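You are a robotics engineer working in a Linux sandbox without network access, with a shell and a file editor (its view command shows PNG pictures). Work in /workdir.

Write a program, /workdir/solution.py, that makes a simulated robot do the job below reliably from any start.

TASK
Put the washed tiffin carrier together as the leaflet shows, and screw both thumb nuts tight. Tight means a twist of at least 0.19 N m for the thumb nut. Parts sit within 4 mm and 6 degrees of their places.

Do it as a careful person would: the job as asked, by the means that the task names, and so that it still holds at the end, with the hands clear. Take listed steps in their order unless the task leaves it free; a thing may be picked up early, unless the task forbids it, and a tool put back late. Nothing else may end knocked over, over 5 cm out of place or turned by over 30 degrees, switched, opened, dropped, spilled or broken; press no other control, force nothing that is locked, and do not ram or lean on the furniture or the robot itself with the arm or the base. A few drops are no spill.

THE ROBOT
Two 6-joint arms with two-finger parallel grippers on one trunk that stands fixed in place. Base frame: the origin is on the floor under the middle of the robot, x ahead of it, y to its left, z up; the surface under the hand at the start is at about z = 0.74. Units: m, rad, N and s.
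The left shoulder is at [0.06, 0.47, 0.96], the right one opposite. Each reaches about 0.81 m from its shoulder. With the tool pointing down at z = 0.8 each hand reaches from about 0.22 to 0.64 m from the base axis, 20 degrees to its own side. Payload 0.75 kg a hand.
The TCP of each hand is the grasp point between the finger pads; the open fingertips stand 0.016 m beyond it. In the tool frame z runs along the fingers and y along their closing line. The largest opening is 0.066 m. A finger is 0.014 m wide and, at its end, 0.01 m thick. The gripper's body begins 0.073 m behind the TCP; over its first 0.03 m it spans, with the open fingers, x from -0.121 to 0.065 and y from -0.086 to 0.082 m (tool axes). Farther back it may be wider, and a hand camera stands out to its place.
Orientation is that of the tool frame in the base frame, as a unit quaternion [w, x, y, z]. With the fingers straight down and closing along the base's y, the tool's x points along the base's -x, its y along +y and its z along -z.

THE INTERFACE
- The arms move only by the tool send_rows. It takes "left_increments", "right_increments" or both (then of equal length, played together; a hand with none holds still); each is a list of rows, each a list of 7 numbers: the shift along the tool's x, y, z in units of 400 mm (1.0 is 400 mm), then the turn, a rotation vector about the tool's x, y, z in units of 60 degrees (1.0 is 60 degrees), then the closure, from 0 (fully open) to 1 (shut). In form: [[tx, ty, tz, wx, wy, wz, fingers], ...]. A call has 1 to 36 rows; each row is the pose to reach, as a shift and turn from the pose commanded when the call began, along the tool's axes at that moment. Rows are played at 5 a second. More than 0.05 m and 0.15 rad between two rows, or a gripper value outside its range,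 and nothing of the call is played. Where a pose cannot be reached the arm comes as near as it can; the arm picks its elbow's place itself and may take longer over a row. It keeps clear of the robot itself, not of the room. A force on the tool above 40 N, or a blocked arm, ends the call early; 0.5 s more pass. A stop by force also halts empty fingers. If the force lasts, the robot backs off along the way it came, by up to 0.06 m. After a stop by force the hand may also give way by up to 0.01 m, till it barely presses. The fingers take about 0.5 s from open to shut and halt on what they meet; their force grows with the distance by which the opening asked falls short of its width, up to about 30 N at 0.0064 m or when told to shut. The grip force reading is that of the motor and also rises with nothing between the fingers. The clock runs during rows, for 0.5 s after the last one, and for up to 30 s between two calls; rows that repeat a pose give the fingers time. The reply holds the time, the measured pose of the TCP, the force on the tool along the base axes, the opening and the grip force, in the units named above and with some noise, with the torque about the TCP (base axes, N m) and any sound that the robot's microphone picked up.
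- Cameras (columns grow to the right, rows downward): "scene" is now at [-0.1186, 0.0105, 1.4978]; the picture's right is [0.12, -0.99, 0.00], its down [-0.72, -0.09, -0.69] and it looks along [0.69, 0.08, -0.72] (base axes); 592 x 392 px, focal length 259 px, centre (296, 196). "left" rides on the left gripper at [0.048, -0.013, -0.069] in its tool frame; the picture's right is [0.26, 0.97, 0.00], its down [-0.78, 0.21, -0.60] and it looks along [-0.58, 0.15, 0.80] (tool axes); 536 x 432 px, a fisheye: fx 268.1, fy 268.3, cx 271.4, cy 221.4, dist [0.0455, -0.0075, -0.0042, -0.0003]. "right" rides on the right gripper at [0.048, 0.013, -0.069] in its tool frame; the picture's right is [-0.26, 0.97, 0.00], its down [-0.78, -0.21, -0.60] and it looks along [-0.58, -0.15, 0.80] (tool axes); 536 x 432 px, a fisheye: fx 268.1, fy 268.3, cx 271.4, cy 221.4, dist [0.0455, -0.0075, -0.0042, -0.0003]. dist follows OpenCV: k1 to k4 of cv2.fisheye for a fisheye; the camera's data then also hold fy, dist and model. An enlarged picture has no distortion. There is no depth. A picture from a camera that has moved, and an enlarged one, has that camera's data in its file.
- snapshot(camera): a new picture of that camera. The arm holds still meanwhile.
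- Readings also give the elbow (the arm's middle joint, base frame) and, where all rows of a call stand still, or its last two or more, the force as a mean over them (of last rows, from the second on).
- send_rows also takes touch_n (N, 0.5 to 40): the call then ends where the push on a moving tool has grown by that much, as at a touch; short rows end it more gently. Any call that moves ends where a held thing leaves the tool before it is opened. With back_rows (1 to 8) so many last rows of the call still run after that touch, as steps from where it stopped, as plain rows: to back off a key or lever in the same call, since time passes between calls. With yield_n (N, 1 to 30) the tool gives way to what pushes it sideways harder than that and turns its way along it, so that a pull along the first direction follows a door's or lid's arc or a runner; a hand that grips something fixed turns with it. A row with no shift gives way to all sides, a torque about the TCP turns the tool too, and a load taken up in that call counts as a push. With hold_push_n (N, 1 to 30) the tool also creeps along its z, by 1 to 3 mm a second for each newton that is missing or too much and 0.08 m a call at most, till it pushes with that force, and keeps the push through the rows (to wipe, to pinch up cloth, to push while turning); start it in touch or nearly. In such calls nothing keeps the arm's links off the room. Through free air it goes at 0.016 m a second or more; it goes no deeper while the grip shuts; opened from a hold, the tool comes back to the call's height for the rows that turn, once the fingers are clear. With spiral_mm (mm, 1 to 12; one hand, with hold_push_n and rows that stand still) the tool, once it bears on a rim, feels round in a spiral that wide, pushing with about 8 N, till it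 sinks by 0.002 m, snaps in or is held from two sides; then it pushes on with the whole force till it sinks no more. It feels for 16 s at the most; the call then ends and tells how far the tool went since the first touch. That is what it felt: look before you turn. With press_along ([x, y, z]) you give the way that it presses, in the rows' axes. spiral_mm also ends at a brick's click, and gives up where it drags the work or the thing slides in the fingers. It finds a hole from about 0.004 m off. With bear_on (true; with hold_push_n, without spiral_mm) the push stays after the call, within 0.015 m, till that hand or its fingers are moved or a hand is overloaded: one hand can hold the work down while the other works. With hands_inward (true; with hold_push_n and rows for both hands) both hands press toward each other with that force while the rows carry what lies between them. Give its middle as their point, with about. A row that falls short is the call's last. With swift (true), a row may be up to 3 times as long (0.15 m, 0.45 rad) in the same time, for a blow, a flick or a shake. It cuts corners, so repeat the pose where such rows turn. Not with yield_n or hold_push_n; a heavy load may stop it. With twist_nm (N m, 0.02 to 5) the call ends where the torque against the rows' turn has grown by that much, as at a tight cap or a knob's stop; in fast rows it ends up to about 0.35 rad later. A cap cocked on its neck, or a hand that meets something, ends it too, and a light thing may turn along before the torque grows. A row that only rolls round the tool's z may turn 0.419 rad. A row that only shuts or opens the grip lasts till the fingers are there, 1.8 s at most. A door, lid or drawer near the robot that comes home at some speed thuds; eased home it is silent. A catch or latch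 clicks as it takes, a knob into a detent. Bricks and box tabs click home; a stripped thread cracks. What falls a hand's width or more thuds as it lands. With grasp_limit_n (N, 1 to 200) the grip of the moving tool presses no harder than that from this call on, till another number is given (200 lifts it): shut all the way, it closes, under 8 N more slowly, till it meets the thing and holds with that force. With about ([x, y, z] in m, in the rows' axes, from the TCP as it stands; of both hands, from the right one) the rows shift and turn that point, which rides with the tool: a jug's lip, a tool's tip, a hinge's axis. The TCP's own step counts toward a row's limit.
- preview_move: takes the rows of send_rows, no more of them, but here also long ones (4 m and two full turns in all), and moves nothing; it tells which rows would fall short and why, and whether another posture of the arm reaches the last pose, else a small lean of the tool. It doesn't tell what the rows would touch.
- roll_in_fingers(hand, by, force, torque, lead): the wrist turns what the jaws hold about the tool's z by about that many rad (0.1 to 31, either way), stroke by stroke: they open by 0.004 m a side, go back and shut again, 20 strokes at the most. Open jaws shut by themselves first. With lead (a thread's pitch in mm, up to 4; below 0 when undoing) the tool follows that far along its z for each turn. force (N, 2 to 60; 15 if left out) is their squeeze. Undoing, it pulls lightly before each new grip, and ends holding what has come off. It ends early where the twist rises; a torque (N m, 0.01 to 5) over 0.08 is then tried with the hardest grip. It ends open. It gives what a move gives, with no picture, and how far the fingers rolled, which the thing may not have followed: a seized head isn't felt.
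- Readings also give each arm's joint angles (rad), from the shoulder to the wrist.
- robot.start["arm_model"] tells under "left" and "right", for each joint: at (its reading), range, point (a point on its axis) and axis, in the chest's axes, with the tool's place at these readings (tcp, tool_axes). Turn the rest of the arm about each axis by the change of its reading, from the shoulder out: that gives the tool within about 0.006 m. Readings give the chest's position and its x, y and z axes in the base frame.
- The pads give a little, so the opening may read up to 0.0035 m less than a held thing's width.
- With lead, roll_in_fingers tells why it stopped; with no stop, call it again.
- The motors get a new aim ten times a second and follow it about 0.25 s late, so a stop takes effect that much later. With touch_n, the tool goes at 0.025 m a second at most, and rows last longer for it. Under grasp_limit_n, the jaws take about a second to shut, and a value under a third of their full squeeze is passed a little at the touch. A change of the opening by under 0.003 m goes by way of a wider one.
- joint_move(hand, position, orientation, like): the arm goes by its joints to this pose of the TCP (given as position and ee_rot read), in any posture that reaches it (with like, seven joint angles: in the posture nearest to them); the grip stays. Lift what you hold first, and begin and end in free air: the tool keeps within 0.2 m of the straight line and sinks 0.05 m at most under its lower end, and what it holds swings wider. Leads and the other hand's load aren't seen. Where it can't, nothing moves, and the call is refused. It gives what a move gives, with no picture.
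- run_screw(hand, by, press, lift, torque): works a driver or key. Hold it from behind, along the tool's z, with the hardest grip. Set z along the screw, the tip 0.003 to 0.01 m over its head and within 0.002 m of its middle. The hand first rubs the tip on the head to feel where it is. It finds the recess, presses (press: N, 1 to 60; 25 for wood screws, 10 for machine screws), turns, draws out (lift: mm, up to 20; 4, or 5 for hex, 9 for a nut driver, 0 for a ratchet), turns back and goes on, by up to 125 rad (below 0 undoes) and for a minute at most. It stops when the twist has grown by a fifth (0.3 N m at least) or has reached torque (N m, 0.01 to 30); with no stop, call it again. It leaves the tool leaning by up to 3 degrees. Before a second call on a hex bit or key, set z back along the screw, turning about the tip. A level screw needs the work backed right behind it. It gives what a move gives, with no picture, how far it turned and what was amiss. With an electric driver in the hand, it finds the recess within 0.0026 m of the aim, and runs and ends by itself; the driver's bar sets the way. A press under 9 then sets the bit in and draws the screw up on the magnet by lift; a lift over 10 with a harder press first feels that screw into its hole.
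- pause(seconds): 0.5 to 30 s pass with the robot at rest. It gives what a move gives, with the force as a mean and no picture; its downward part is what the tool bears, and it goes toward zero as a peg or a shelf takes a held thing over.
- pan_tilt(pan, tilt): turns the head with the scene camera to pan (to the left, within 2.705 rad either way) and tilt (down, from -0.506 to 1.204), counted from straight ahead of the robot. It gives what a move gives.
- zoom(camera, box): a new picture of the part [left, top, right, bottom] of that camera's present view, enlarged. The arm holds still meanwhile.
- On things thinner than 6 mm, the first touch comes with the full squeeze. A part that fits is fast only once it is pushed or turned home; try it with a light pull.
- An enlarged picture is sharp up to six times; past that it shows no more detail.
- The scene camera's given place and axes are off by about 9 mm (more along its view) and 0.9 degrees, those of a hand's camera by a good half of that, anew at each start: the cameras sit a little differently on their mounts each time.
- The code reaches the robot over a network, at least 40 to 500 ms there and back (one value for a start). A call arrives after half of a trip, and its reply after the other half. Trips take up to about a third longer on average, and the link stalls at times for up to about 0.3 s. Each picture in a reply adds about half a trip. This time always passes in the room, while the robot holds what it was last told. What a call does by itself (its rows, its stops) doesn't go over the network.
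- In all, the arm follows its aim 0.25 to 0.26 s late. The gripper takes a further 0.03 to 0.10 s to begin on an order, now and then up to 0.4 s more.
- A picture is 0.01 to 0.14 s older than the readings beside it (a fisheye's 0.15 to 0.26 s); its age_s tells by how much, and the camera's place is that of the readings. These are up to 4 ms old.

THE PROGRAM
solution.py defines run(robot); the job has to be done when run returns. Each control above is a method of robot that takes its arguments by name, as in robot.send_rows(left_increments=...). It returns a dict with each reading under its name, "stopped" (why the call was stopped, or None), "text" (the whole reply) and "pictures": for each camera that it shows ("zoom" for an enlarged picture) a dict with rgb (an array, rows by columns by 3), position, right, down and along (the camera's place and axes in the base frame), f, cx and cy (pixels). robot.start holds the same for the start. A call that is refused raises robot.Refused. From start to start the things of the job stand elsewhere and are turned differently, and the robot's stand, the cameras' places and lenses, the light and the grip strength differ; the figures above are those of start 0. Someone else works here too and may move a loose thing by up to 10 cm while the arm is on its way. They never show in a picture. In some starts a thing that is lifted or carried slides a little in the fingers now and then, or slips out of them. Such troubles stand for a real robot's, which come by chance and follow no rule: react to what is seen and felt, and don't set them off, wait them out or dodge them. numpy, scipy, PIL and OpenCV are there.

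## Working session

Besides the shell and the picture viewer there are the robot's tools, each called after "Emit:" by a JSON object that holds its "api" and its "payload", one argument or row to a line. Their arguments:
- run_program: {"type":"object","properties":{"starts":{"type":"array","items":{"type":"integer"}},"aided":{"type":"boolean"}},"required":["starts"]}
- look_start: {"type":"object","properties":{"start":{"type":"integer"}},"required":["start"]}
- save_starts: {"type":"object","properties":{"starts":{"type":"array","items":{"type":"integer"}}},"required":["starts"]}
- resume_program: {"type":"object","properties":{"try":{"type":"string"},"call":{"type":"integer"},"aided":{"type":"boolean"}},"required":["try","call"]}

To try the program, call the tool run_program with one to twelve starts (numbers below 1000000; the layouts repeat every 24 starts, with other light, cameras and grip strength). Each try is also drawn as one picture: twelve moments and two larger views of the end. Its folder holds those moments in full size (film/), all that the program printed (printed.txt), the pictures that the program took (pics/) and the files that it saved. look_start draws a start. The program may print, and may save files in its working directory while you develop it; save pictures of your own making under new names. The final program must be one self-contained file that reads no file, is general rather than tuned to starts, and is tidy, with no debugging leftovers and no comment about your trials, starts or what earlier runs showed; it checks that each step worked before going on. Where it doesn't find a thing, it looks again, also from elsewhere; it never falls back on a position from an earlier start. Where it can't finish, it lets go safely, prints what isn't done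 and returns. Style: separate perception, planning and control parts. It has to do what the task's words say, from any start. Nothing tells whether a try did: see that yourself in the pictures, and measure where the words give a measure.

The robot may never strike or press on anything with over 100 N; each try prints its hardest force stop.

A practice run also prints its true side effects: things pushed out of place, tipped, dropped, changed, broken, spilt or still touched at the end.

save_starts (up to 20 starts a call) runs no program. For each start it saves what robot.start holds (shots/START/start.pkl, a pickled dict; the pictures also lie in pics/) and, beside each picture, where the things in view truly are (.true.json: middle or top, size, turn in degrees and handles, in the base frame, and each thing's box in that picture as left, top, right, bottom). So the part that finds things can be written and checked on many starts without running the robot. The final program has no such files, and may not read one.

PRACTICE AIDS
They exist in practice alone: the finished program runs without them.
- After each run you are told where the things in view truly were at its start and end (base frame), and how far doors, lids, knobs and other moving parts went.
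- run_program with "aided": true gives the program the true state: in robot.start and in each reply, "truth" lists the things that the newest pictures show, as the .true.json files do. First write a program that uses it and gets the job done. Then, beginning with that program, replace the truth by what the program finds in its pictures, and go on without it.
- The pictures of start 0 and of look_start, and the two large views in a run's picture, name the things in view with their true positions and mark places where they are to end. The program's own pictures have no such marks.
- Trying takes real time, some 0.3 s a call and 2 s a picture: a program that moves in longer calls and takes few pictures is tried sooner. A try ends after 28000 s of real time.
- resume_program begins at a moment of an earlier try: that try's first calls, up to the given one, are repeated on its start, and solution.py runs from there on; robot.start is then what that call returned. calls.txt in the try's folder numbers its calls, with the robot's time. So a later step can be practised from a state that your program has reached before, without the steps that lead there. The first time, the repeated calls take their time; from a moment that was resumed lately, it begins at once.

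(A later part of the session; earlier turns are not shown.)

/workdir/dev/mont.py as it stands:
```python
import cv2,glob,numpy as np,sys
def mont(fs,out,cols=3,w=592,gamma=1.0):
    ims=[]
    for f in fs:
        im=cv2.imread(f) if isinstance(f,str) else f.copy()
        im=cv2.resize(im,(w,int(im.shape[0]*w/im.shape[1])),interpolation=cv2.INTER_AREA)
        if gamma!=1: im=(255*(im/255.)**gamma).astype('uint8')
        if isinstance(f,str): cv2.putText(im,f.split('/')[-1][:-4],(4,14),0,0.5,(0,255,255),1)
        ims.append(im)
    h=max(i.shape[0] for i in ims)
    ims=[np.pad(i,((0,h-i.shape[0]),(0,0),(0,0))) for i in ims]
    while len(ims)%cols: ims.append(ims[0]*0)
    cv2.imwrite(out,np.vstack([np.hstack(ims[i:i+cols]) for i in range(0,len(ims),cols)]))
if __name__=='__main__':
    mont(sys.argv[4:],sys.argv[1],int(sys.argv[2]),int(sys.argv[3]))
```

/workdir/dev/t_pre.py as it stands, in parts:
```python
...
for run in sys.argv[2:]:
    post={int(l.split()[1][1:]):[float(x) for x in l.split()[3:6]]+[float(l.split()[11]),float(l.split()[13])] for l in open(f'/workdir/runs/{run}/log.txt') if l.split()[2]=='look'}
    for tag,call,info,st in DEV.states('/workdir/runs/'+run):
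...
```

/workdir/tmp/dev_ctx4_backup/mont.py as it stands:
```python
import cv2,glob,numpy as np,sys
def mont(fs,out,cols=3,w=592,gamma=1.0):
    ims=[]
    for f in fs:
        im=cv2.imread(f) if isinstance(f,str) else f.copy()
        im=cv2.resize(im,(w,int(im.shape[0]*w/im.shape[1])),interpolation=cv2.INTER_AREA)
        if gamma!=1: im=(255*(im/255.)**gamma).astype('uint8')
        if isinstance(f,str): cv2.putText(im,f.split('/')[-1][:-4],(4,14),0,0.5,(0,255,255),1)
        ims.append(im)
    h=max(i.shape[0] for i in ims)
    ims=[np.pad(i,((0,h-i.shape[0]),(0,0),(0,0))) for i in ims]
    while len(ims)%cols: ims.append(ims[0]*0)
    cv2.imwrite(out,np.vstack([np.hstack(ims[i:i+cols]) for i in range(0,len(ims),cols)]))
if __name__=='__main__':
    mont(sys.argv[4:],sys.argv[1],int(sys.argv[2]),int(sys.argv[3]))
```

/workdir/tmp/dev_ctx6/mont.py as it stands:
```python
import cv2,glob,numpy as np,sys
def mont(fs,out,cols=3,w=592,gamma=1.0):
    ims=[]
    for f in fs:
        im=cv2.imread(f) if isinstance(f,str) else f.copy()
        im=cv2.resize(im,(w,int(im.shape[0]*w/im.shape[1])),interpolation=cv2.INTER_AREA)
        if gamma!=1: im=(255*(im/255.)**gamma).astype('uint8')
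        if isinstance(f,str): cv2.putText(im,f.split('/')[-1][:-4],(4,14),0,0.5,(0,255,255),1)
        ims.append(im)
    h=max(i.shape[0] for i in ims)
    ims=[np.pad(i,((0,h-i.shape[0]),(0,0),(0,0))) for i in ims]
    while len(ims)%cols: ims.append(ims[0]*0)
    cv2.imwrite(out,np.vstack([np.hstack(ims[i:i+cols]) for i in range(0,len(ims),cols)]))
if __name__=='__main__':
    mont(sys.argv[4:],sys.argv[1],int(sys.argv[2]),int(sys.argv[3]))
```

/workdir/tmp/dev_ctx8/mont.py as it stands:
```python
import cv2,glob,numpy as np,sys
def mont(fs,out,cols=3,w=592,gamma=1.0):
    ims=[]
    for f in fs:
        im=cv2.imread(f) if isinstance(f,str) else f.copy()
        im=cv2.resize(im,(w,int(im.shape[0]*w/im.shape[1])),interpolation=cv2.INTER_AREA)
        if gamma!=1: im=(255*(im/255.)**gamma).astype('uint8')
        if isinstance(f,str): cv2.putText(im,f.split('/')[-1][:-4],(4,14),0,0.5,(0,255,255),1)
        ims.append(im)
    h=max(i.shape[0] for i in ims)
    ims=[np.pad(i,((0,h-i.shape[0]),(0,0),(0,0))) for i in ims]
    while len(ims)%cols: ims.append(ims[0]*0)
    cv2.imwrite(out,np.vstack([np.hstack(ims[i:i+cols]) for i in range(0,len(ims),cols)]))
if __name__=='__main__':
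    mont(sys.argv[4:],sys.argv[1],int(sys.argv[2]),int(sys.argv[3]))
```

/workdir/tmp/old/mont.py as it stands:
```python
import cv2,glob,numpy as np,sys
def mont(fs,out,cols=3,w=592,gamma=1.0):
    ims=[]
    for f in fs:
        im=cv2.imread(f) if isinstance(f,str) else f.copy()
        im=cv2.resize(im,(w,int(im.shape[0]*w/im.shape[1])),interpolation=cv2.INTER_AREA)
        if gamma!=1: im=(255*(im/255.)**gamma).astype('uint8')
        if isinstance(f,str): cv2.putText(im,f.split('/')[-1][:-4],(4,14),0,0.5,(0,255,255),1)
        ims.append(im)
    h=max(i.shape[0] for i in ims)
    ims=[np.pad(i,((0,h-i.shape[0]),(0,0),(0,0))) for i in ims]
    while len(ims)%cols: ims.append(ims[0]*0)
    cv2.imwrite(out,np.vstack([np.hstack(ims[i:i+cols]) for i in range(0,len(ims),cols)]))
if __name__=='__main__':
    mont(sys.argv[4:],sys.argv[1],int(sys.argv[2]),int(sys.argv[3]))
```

```bash
cd /workdir; grep -H "on frame" runs/03[1-8]_start*/log.txt | sed 's/runs\///; s/\/log.txt//; s/array//' | cut -c1-150; python dev/mont.py tmp/m.png 3 520 runs/038_start46/ov/$(grep -B1 "#341 stack at" runs/038_start46/log.txt | head -1 | awk '{printf "%03d",$4}')_stack.jpg runs/038_start100/ov/$(grep -B1 "#700 stack at" runs/038_start100/log.txt | head -1 | awk '{printf "%03d",$4}')_stack.jpg runs/038_start100/ov/$(grep -B1 "#218 on frame" runs/038_start100/log.txt | head -1 | awk '{printf "%03d",$4}')_onframe.jpg
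```

```text
031_start35: 700.4 #351 on frame nut (0.24926091379898258, 92) (([ 0.00316415, -0.00030663, -0.00085533]), 0.1531901660446296)
031_start35: 730.8 #370 on frame nut (0.20074825779193992, 88) (([ 0.00384202,  0.00015359, -0.00091723]), 0.13296840475573302)
031_start50: 519.4 #251 on frame nut (0.29011145315831993, 84) (([ 0.00616603, -0.00143237, -0.00217373]), 0.06844482692771293)
031_start50: 519.4 #252 on frame nut (0.27953519653445574, 85) (([-0.00414382, -0.00010384, -0.00238272]), 0.08505297770474177)
032_start75: 279.1 #129 on frame tin (0.8135076010715635, 865) (([-0.00102782,  0.00016419,  0.00059681]), 0.002580917054446852)
032_start75: 838.2 #461 on frame handle (0.3195147194338493, 465) (([-0.00083682,  0.00046539,  0.00039147]), 0.1938164854611107)
032_start75: 866.9 #476 on frame handle (0.30342064617535447, 465) (([ 0.00025597,  0.00089733, -0.00063077]), 0.16859860926610307)
032_start82: 295.8 #153 on frame tin (0.3075313814223265, 931) (([-0.00037029, -0.00166297, -0.00435502]), 0.06392123251039658)
032_start86: 486.2 #254 on frame handle (0.34299169013527664, 479) (([-0.00096808,  0.00059132,  0.00076307]), 0.18123304015756667)
032_start88: 661.1 #355 on frame nut (0.22573163531519155, 102) (([ 0.000171  ,  0.00097606, -0.00187822]), 0.18216921273318729)
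032_start95: 587.4 #276 on frame handle (0.31055388191546274, 445) (([-0.00018379,  0.0005917 , -0.00223745]), 0.12595453448699953)
035_start80: 909.7 #360 on frame nut (0.3963622407254429, 74) (([-0.00355736,  0.00012638, -0.0025864 ]), 0.18583837591063676)
035_start80:1147.4 #456 on frame nut (0.37642951353225346, 75) (([-0.00349765, -0.00017956, -0.00249506]), 0.19832240729328476)
035_start80:1390.0 #554 on frame nut (0.39080099328666523, 76) (([-0.00356138,  0.00034453, -0.0029246 ]), 0.16399708338816343)
035_start82: 387.8 #185 on frame lid (0.4433034105470123, 211) (([-0.00288009,  0.0016677 , -0.00306856]), 0.07677411753574273)
035_start95: 493.4 #178 on frame tin (0.3155555924917122, 801) (([ 0.00050565, -0.00589898,  0.00308331]), 0.029261520875337677)
037_start81:1122.2 #427 on frame handle (0.22529776437390733, 496) (([0.00091683, 0.00281632, 0.00391865]), 0.05849273930563443)
037_start81:1383.6 #526 on frame handle (0.2279043924400937, 498) (([0.00096966, 0.00159695, 0.00181879]), 0.06967226976969713)
037_start81:1677.0 #637 on frame handle (0.2245308303791891, 496) (([0.00097486, 0.00067985, 0.00135808]), 0.07206753605080479)
037_start81:1971.9 #745 on frame handle (0.23461939536274315, 499) (([0.00098956, 0.00157959, 0.00216596]), 0.08747789779005871)
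037_start81:2262.4 #847 on frame handle (0.22867859755374342, 498) (([0.00099151, 0.00138488, 0.00171258]), 0.0873305923790851)
037_start81:2426.5 #908 on frame handle (0.21860958379074782, 498) (([0.00081918, 0.00266472, 0.00337228]), 0.09124997208323889)
038_start100: 549.4 #218 on frame tin (0.3501764677639749, 848) (([0.00386524, 0.00235643, 0.13387763]), 0.1362354642312479)
038_start100:1156.0 #431 on frame tin (0.7192944424093188, 1038) (([-0.01079121,  0.00100059,  0.00326091]), 0.13334491384321176)
038_start100:1880.8 #701 on frame nut (0.4848993351420791, 89) (([ 0.00095101,  0.00556804, -0.00327353]), 0.18756580161050018)
038_start46: 362.9 #141 on frame tin (0.820919854606843, 978) (([0.00070866, 0.00218682, 0.00147358]), 0.0024379091518516136)
038_start46: 810.7 #342 on frame nut (0.42010132770588327, 86) (([-0.0047283 ,  0.00137584, -0.00027601]), 0.060527508901965885)
038_start46:1076.4 #447 on frame nut (0.4332570402833607, 83) (([-0.00581206,  0.00036172, -0.00164145]), 0.07511723617062821)
038_start46:1096.7 #459 on frame nut (0.4380482339024338, 83) (([-0.00573273,  0.00040205, -0.00214742]), 0.07784628725769352)
038_start46:1118.0 #471 on frame nut (0.40864645892581614, 83) (([-0.00594145,  0.00052481, -0.00180748]), 0.0693983649442629)
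038_start98: 584.8 #236 on frame lid (0.5058411474664671, 149) (([-0.00423293,  0.00142826, -0.01032802]), 0.12436893513824626)
038_start98:1026.9 #416 on frame nut (0.2200013430497205, 76) (([0.00541656, 0.00288311, 0.00096888]), 0.07336339650585144)
```

```bash
cd /workdir; ls; wc -l dev/p*.py
```

```text
dev
pics
runs
shots
solution.py
start0
tmp
   108 dev/p1_geometry.py
   442 dev/p2_vision.py
   189 dev/p3_parts.py
    83 dev/p4_linkage.py
   221 dev/p5_arm.py
   308 dev/p6_scene.py
   220 dev/p7_eyes.py
   416 dev/p8_planner.py
   474 dev/p9_job.py
    21 dev/pecks.py
  2482 total
```

```bash
cd /workdir/dev; cat p9_job.py
```

```text
from p8_planner import *  #DEV
from contextlib import suppress
from itertools import islice

# ======================================================================================
# Control 2: the steps of the job. Each one checks its result and raises Trouble if it failed.
# ======================================================================================

LOOSE = 34 * MM         # the fingers' opening between two strokes on a nut
SNUG = 22.5 * MM        # the opening asked for while the nut still runs freely
SWEEP = np.pi / 7       # how far they may roll to either side and keep clear of the handle
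FOLLOWED = 0.96         # the share of their roll that the nut follows
CLEAR = 170.2 * MM      # the height in the frame of a nut that is well clear of the handle
CLOSE = 168.95 * MM     # and of one that all but touches it
FULL_TWIST = 0.25       # N m at which the turning stops: a third more than what counts as tight
ATTEMPTS = 15


class Strokes:
    """The to and fro of the fingers in one turn of a nut, as wide as the handle and the wrist's range allow.

    A step is the share of the sweep to roll to, the number of its stroke, and the opening.
    """

    def __init__(self, arm):
        self.arm, self.start = arm, arm.command
        low, high = np.clip(arm.linkage.range[5] + (0.05, -0.05) - arm.joints[5], -SWEEP, SWEEP)
        self.count = int(np.ceil(1.99 * np.pi / max(high - low, 0.2)))
        self.middle, self.share = (low + high) / 2, 0.0

    def play(self, steps, **options):
        """Plays the steps, following the thread down."""
        shares, numbers, openings = np.transpose(steps)
        advances = (numbers + (openings < LOOSE) * (shares + 1) / 2) / self.count * THREAD_PITCH
        rolls = self.middle + shares * np.pi / self.count
        self.arm.play(self.start @ pose(np.outer(advances, EZ), rot(np.outer(rolls, EZ))), 1 - openings / WIDEST, **options)

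    @staticmethod
    def new_grip(number, opening):
        """The fingers open, go back and shut on the nut."""
        return [(share, number, LOOSE) for share in (1, 0.35, -0.35, -1, -1)[0 if number else 2:]] + [(-1, number, opening)]

    def spin(self, turns):
        """Turns a nut that runs freely by about so many turns; returns by how many."""
        strokes, steps = max(1, round(turns * self.count / FOLLOWED)), []
        for number in range(strokes):
            steps += self.new_grip(number, SNUG) + [(share, number, SNUG) for share in (-1 / 3, 1 / 3, 1, 1)]
        self.play(steps + [(share, strokes, LOOSE) for share in (1, 0.5, 0, 0)])
        return strokes * FOLLOWED / self.count

    def wrench(self, turns):
        """Turns the nut slowly and hard, by so many turns at most; tells whether it stood up to the full twist."""
        place = self.arm.reading[:2, 3]
        for number in range(int(np.ceil(turns * self.count))):
            self.play(self.new_grip(number, 0) + [(-1, number, 0)])
            try:
                before = self.arm.joints[5]  #DEV
                self.play([(share, number, 0) for share in np.linspace(-0.75, 1, 8)], twist_nm=FULL_TWIST)
                DEV.stroke(self.arm, number, before, place, '')  #DEV
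            except Resistance:
                DEV.stroke(self.arm, number, before, place, 'STOP')  #DEV
                self.arm.fix_command()
                return True
            if norm(self.arm.reading[:2, 3] - place) > 3.5 * MM:     # the fingers begin to walk off the nut
                break
        return False


def is_tight(nut, times=2):
    """Whether the nut stood up to the full twist the last so many times that it was turned."""
    return sum(nut.held_out[-times:]) == times


class Job:
    def __init__(self, robot):
        self.link, self.scene = Link(robot), Scene()
        DEV.LINK[0], DEV.JOB[0] = self.link, self  #DEV
        self.arms = [Arm(self.link, name) for name in ("left", "right")]
        self.eyes, self.planner = Eyes(self.link, self.scene, self.arms), Planner(self.scene, self.arms)
        self.ready = False

    # ---------------------------------------------------------------- getting about

    def travel(self, arm, tool):
        arm.follow(self.planner.route(arm, arm.joints_for(tool)))

    def park(self, arm):
        if norm(arm.pose[:3, 3] - parking(arm)[:3, 3]) > 0.04:
            self.travel(arm, parking(arm))

    def release(self, arm):
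        """Opens the fingers a little and draws them back, as far as the arm's reach allows."""
        arm.grip(min(arm.opening + 0.018, WIDEST), grasp_limit_n=200)
        arm.hold(None)
        path = arm.straight(arm.pose, backed_off(arm.pose))
        arm.follow(path[:max(1, np.cumprod(arm.linkage.room(path) > 0.1).sum())], speed=0.06)

    def lift(self, arm):
        arm.move(shifted(arm.pose, EZ * (LIFT if arm.held.kind is FRAME else clearing_lift(self.scene, arm.held.pose))))

    def withdraw(self):
        """Gets the hands out of whatever they were doing, empty and clear of everything."""
        for arm in self.arms:
            if arm.command is None:
                arm.fix_command()
            if arm.held and arm.opening < 0.7 * MM:
                arm.held.lose()
                arm.hold(None)
            if self.planner.gaps(arm, 0.02)(arm.joints) < 0.012:
                self.lift(arm) if arm.held else self.release(arm)
        for arm in sorted(self.arms, key=lambda arm: arm.held is not None):
            if arm.held:
                self.check_scene()
                transfer = self.planner.try_transfer(arm.held, self.planner.stopovers(arm.held), most_stops=0)
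                self.put_down(transfer) if transfer else self.lower(arm)
            self.park(arm)

    def lower(self, arm):
        """Sets down what the hand holds right where it is, by feel."""
        arm.fix_command()
        drop = apply(arm.held.pose, arm.held.shape.skin)[:, 2].min() - TABLE_TOP
        with suppress(Trouble):
            arm.follow(arm.straight(arm.pose, shifted(arm.pose, -EZ * drop)), touch_n=6)
        arm.fix_command()
        self.release(arm)

    def give_up(self):
        """Lets go safely, and tells what is not done."""
        for arm in self.arms:
            with suppress(Trouble):
                if arm.held:
                    self.lower(arm)
        with suppress(Trouble):
            if self.ready:
                self.withdraw()
        for item in self.left_undone():
            print("Not done:", item)

    # ---------------------------------------------------------------- looking round

    def get_ready(self):
        """Parks the arms, learns where their cameras sit, and finds the board and the leaflet."""
        for arm in self.arms:
            arm.fix_command()
            self.eyes.find_mount(arm)
            raised = pose(np.r_[arm.reading[:2, 3], parking(arm)[2, 3]], DOWN)
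            arm.follow(arm.joints_for(np.array([raised, parking(arm)])))
        for pan in (0.0, 0.15, -0.15):
            self.eyes.face_table(pan)
            self.ready = self.eyes.find_furniture(self.eyes.overview()) > 0.4
            if self.ready:
                return
        raise Trouble("the board and the leaflet were not found")

    def check_scene(self):
        """Finds anew the stack, and all that the head can see of the loose parts."""
        scene, overview, held = self.scene, self.eyes.overview(), [arm.held for arm in self.arms]
        if scene.tins[0].seated:
            self.eyes.find_stack(overview)
        for part in scene.sequence() if scene.frame.pose is not None else ():
            if not (part.seated or part.seat is None or part in held) and (part.pose is None or scene.over_frame(part.pose)):
                self.eyes.find_on_frame(part)
            if not part.seated and part.kind is not NUT:
                break
        stack = [part for part in scene.sequence() if part.pose is not None and part not in held and scene.over_frame(part.pose)]
        loose = [part for part in scene.parts if part not in held + stack + [scene.frame] * bool(stack)]
        self.eyes.search(overview, [part for part in loose if part.pose is None or in_sight(overview, part, scene.solids(part))],
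                         scene.work_area())
        DEV.show(overview, [scene.board] + scene.solids(scene.trunk), [scene.trunk], 'survey')  #DEV

    def survey(self):
        """Finds the parts, with the hands' cameras where the head fails, and reads the leaflet."""
        scene, eyes = self.scene, self.eyes
        missing = lambda: [part for part in scene.parts if part.pose is None]
        self.check_scene()
        for arm in self.arms:
            for lookout in lookouts(arm)[:2] if not arm.error.postures else ():
                self.look_from(arm, lookout, missing())
            self.park(arm)
        for poses in zip(*map(lookouts, self.arms)):
            for arm, lookout in zip(self.arms, poses):
                if missing():
                    self.look_from(arm, lookout, missing())
                    self.park(arm)
        if missing():
            scene.side_margin = min(scene.side_margin + 0.08, 0.35)
        for nut in scene.nuts:
            if nut.pose is not None and not nut.seated and (tilt_of(nut.pose) > 0 or scene.on_rim(nut)):
                self.look_closely(nut)
        if scene.lid.seat is None and all(tin.pose is not None for tin in scene.tins):
            self.read_leaflet()
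        if scene.lid.seat is None or scene.frame.pose is None:
            raise Trouble("the frame and the tins were not all found")

    def look_from(self, arm, lookout, parts):
        try:
            self.travel(arm, lookout)
        except Trouble:
            if arm.command is None:
                raise
            return
        self.eyes.observe([arm])
        if parts:
            self.eyes.search(self.eyes.hand_view(arm), parts, self.scene.work_area())

    def look_closely(self, nut):
        """Makes sure how a nut lies that seems tipped over or may be propped on the board's rim."""
        arm, tool = self.planner.viewpoint(nut)
        self.travel(arm, tool)
        self.eyes.examine(arm, nut)
        self.park(arm)

    def read_leaflet(self):
        scene, eyes = self.scene, self.eyes
        order = stacking_order(eyes.close_up([scene.leaflet]), scene.leaflet, scene.tins)
        for arm in self.arms:
            if order is None:
                self.look_from(arm, lookouts(arm)[0], [])
                order = stacking_order(eyes.close_up([scene.leaflet], eyes.hand_view(arm)), scene.leaflet, scene.tins)
                self.park(arm)
        if order is None:
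            raise Trouble("the order of the tins could not be read from the leaflet")
        scene.set_order(order)

    # ---------------------------------------------------------------- moving parts

    def place_frame(self):
        """Stands the frame where both hands can work on it."""
        frame = self.scene.frame
        for station in islice(self.planner.stations(), 0, 60, 6):
            self.make_room(station)
            step = difference(station, frame.pose)
            if norm(step[:3]) < 0.01 and norm(step[3:]) < 5 * DEG:
                return
            if self.planner.try_transfer(frame, station[None]):
                self.bring(frame, lambda: station[None])
                return self.make_room(frame.pose)
        raise Trouble("there is no place for the frame that both hands reach")

    def make_room(self, station):
        """Puts aside the small parts that would be hard to get at beside a stack on this station."""
        with self.scene.foreseen(station, self.scene.nuts[0]):
            self.planner.share_rods()
        for part in [*self.scene.nuts, self.scene.handle]:
            if part.pose is not None and len(places := self.planner.waiting_places(part, station)):
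                DEV.log('===== aside', part.name); DEV.checkpoint(self)  #DEV
                self.bring(part, lambda: places)

    def bring(self, part, goals, seats=False):
        """Brings the part to one of the poses that goals() gives, with new grips on the way if need be."""
        for _ in range(4):
            self.take(part, lambda: self.planner.transfer(part, goals(), seats))
            transfer = self.planner.transfer(part, goals(), seats)
            self.put_on(transfer) if transfer.seats else self.put_down(transfer)
            self.planner.failed.pop()
            if transfer.seats or np.abs(goals() - transfer.goal).max((1, 2)).min() < 1e-6:
                self.planner.failed.clear()
                return
        raise Trouble(f"no good grip on the {part.name} came about")

    def approach(self, part, plan):
        """Brings the open hand before the part; the plan is made anew if the part lies otherwise than thought."""
        for _ in range(4):
            transfer, thought = plan(), part.pose
            arm, hover = transfer.arm, lambda: backed_off(part.pose @ transfer.grasp)
            self.park(self.planner.other(arm))
            arm.grip(transfer.opening)
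            self.travel(arm, hover())
            if not self.eyes.examine(arm, part):
                raise Trouble(f"the {part.name} is not where it was")
            if part.kind.round and part.pose[:3, 2] @ thought[:3, 2] > np.cos(12 * DEG):
                part.pose = pose(part.pose[:3, 3], rot(cross(thought[:3, 2], part.pose[:3, 2])) @ thought[:3, :3])
            change = difference(part.pose, thought)
            if norm(change[:3]) < 0.02 and norm(change[3:]) < 12 * DEG:
                if norm(change[:3]) > 0.006:
                    arm.move(hover())
                    self.eyes.observe([arm], [part])
                return transfer
        raise Trouble(f"the {part.name} was not seen for certain")

    def take(self, part, plan):
        transfer = self.approach(part, plan)
        arm, tool = transfer.arm, part.pose @ transfer.grasp
        self.planner.failed.append((arm, transfer.grasp))
        arm.move(backed_off(tool, 0.035), tool)
        DEV.log('at grasp', DEV.fmt(difference(arm.pose, tool)))  #DEV
        arm.grip(0)
        DEV.log('gripped', arm.opening, self.link.readings[arm.name + '_finger_force'], DEV.fmt(difference(arm.pose, tool)))  #DEV
        arm.hold(part)
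        if arm.opening < 0.7 * MM:
            raise Trouble(f"the fingers missed the {part.name}")
        self.lift(arm)
        fit = self.eyes.observe([arm], [part], head=True)[0]
        DEV.log('in hand', arm.opening, DEV.fmt(difference(arm.in_hand, inverse(transfer.grasp)))); DEV.truth(part.name, near=part.pose)  #DEV
        if fit < GOOD_FIT - 0.1:
            raise Trouble(f"the {part.name} did not come with the hand")

    def put_down(self, transfer):
        arm, part = transfer.arm, transfer.arm.held
        tool = lambda height: shifted(transfer.goal, EZ * height) @ inverse(arm.in_hand)
        self.travel(arm, tool(LIFT))
        self.eyes.observe([arm], [part], head=True)
        arm.move(tool(0.015), shifted(self.planner.off_the_table(arm, tool(0)), -EZ * 2 * MM), speed=0.04)
        self.release(arm)
        part.pose = transfer.goal
        self.scene.side_margin = max(self.scene.side_margin, STRAY - self.scene.board_margin(part.pose[:3, 3]))
        fit = self.eyes.observe([arm], [part], head=True)[0]
        DEV.log('put down', '%.2f' % fit, DEV.fmt(difference(part.pose, transfer.goal))); DEV.truth(part.name, near=part.pose)  #DEV
        if fit < GOOD_FIT:
            raise Trouble(f"the {part.name} did not stay where it was put")

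    def put_on(self, transfer):
        """Threads the part on to the rods, or lays it between them, while the other hand's camera watches."""
        arm, part, scene, frame = transfer.arm, transfer.arm.held, self.scene, self.scene.frame
        seat, watcher = inverse(frame.pose) @ transfer.goal, self.planner.other(arm)
        lead, misses = np.zeros(3), 0       # lead makes up for what the soft joints fall short by
        tool = lambda height: shifted(frame.pose @ shifted(seat, EZ * height), lead) @ inverse(arm.in_hand)
        holes = np.outer((1, -1), EX * ROD_X * (not part.kind.round)) + EZ * LUG_LOW * (part.kind is TIN)
        mouth = 0.012 if part.kind is LID else ROD_TOP - seat[2, 3] - holes[0, 2]       # where the holes meet the rods
        entered = max(mouth - 0.01, -0.001)

        def look():
            """How far the holes are off sideways, and how high over its seat the part is."""
            fits = self.eyes.observe([arm, watcher], [part, frame], head=True)
            off = apply(inverse(frame.pose @ seat) @ part.pose, holes) - holes
            DEV.log('look', DEV.fmt(difference(inverse(frame.pose @ seat) @ part.pose, pose())), 'miss %.1f' % (np.linalg.norm(off[:, :2], axis=1).max() * 1000), 'mouth %.0f' % (mouth * 1000), np.round(fits, 2))  #DEV
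            if fits[0] < GOOD_FIT - 0.1 or fits[1] < GOOD_FIT:
                raise Trouble(f"the {part.name} or the frame is not where it should be")
            return np.linalg.norm(off[:, :2], axis=1).max(), off[:, 2].max()

        self.travel(arm, tool(clearing_lift(scene, transfer.goal)))
        self.travel(watcher, self.planner.watching_pose(watcher, apply(frame.pose @ seat, holes + EZ * mouth)))
        look()
        for _ in range(12):
            arm.move(tool(mouth + 0.02), tool(mouth + 0.007), speed=0.04)
            short = (tool(mouth + 0.007) - arm.pose)[:2, 3] - lead[:2]
            if look()[0] > 2.5 * MM:
                lead[:2] = np.clip(lead[:2] + 0.7 * short, -4 * MM, 4 * MM)
                continue
            arm.move(tool(mouth + 0.003), tool(entered), speed=0.03)
            DEV.log('peck', DEV.fmt(difference(inverse(frame.pose @ seat) @ part.pose, pose())))  #DEV
            if part.kind is NUT and misses and scene.off_seat(part)[0][2] > mouth - 3 * MM:
                arm.feel_for_hole()
                DEV.log('spiral', self.link.readings.get(f'the {arm.name} tool went since the first touch'))  #DEV
            aside, height = look()
            if aside < 5 * MM and height < mouth - 4 * MM:
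                break
            misses += 1
            arm.move(shifted(arm.pose, EZ * 0.012), speed=0.04)
        else:
            raise Trouble(f"the {part.name} did not go on to the rods")
        if entered > 0:
            arm.move(tool(-0.004), speed=0.05)
        self.release(arm)
        part.pose = frame.pose @ seat
        look()
        DEV.truth(part.name, near=part.pose); DEV.truth('frame')  #DEV
        part.seated = scene.sits_right(part)
        if not part.seated:
            raise Trouble(f"the {part.name} does not sit right")

    # ---------------------------------------------------------------- screwing

    def see_stack(self, arms, nut):
        fits = self.eyes.observe(arms, [nut, self.scene.handle], head=True)
        DEV.log('stack', np.round(fits, 2), 'nut z %.1f' % ((inverse(self.scene.frame.pose) @ nut.pose)[2, 3] * 1000)); DEV.truth('nut', near=nut.pose); DEV.truth('frame')  #DEV
        if min(fits) < GOOD_FIT - 0.1:
            raise Trouble("the carrier or its nut is not where it was")

    def reach_nut(self, arm, nut, lean=0.0, watchers=()):
        """Sets the open fingers round a nut that sits on its rod."""
        tool = lambda: self.planner.nut_tool(nut, lean)
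        if norm(difference(tool(), arm.pose)[:3]) > 0.012:
            arm.grip(LOOSE + 6 * MM)
            self.travel(arm, backed_off(tool(), OVER_NUT))
            self.see_stack([arm, *watchers], nut)
            arm.move(backed_off(tool(), 0.025), tool(), speed=0.04)
        for _ in range(3):
            self.see_stack([arm, *watchers], nut)
            step = difference(tool(), arm.pose)
            DEV.log('at nut', DEV.fmt(-step))  #DEV
            if norm(step[:3]) < 1.5 * MM and norm(step[3:]) < 2 * DEG:
                return
            arm.move(tool(), speed=0.02)
            if norm(step[:3]) < 4 * MM:
                return

    def run_down(self, nut, height):
        """Screws the nut down to this height in the frame, with a light grip."""
        turns_left = lambda: (nut.seat[2, 3] - height) / THREAD_PITCH
        if turns_left() < 0.1:
            return
        arm = self.planner.arm_for(nut)
        watcher = self.planner.other(arm)
        self.travel(watcher, self.planner.watching_pose(watcher, nut.pose[None, :3, 3]))
        while turns_left() >= 0.1:
            self.reach_nut(arm, nut, watchers=[watcher])
            nut.seat[2, 3] -= THREAD_PITCH * Strokes(arm).spin(turns_left() if turns_left() < 1.5 else FOLLOWED)
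        self.release(arm)
        self.check_height(nut, [arm, watcher])

    def check_height(self, nut, arms):
        self.see_stack(arms, nut)
        if (lag := self.scene.off_seat(nut)[0][2]) > 2 * MM:
            nut.seat[2, 3], nut.held_out = min(nut.seat[2, 3] + lag, THREAD_START), []
            raise Trouble("the nut has not gone down its rod")

    def tighten(self, nut, other):
        """Turns the nut hard, while the other hand steadies the carrier by the other nut.

        Till that one bears as well, it gets a part of a turn only, or it would lever the handle up.
        """
        arm, steadier = self.planner.arm_for(nut), self.planner.arm_for(other)
        self.travel(arm, backed_off(self.planner.nut_tool(nut), OVER_NUT))
        self.reach_nut(steadier, other, STEADY_LEAN)
        steadier.grip(0, grasp_limit_n=8)
        self.reach_nut(arm, nut)
        nut.held_out.append(Strokes(arm).wrench(1 if is_tight(other, times=1) else 0.25))
        arm.grip(LOOSE)
        arm.move(self.planner.nut_tool(nut))
        self.release(arm)
        self.release(steadier)
        self.check_height(nut, [arm, steadier])

    # ---------------------------------------------------------------- the whole

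    def assemble(self):
        """Takes the steps that are still open, in the leaflet's order."""
        scene = self.scene
        if not scene.tins[0].seated:
            DEV.log('===== frame'); DEV.checkpoint(self)  #DEV
            self.place_frame()
        for part in scene.sequence():
            if part.pose is None:
                raise Trouble(f"a {part.name} was not found")
            if not part.seated:
                DEV.log('=====', part.name); DEV.checkpoint(self)  #DEV
                if part.kind is NUT:
                    self.planner.share_rods()
                self.bring(part, lambda: seat_poses(scene, part), seats=True)
            if part.kind is NUT:
                self.run_down(part, CLOSE if all(nut.seated for nut in scene.nuts) else CLEAR)
        self.run_down(scene.nuts[0], CLOSE)
        while not all(map(is_tight, scene.nuts)):
            nut, other = sorted(scene.nuts, key=lambda nut: len(nut.held_out))
            if len(nut.held_out) == 8:
                raise Trouble("the nuts do not come tight")
            DEV.log('===== tighten'); DEV.checkpoint(self)  #DEV
            self.tighten(nut, other)

    def left_undone(self):
        return ([f"a {part.name} is not in its place" for part in self.scene.parts if part.kind is not FRAME and not part.seated] +
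                ["a nut is not tight" for nut in self.scene.nuts if not is_tight(nut)])


def run(robot):
    robot = DEV.Recorder(robot)  #DEV
    work(Job(robot))
    DEV.probe(globals())  #DEV


def work(job):
    """Looks, does what is still to do and looks again, till all is done or the attempts are used up."""
    for _ in range(ATTEMPTS):
        try:
            job.withdraw() if job.ready else job.get_ready()
            job.survey()
            if not job.left_undone():
                return
            job.assemble()
        except Trouble as trouble:
            print("Trouble:", trouble)
            DEV.log('TROUBLE', trouble); DEV.troubled()  #DEV
    job.give_up()
```

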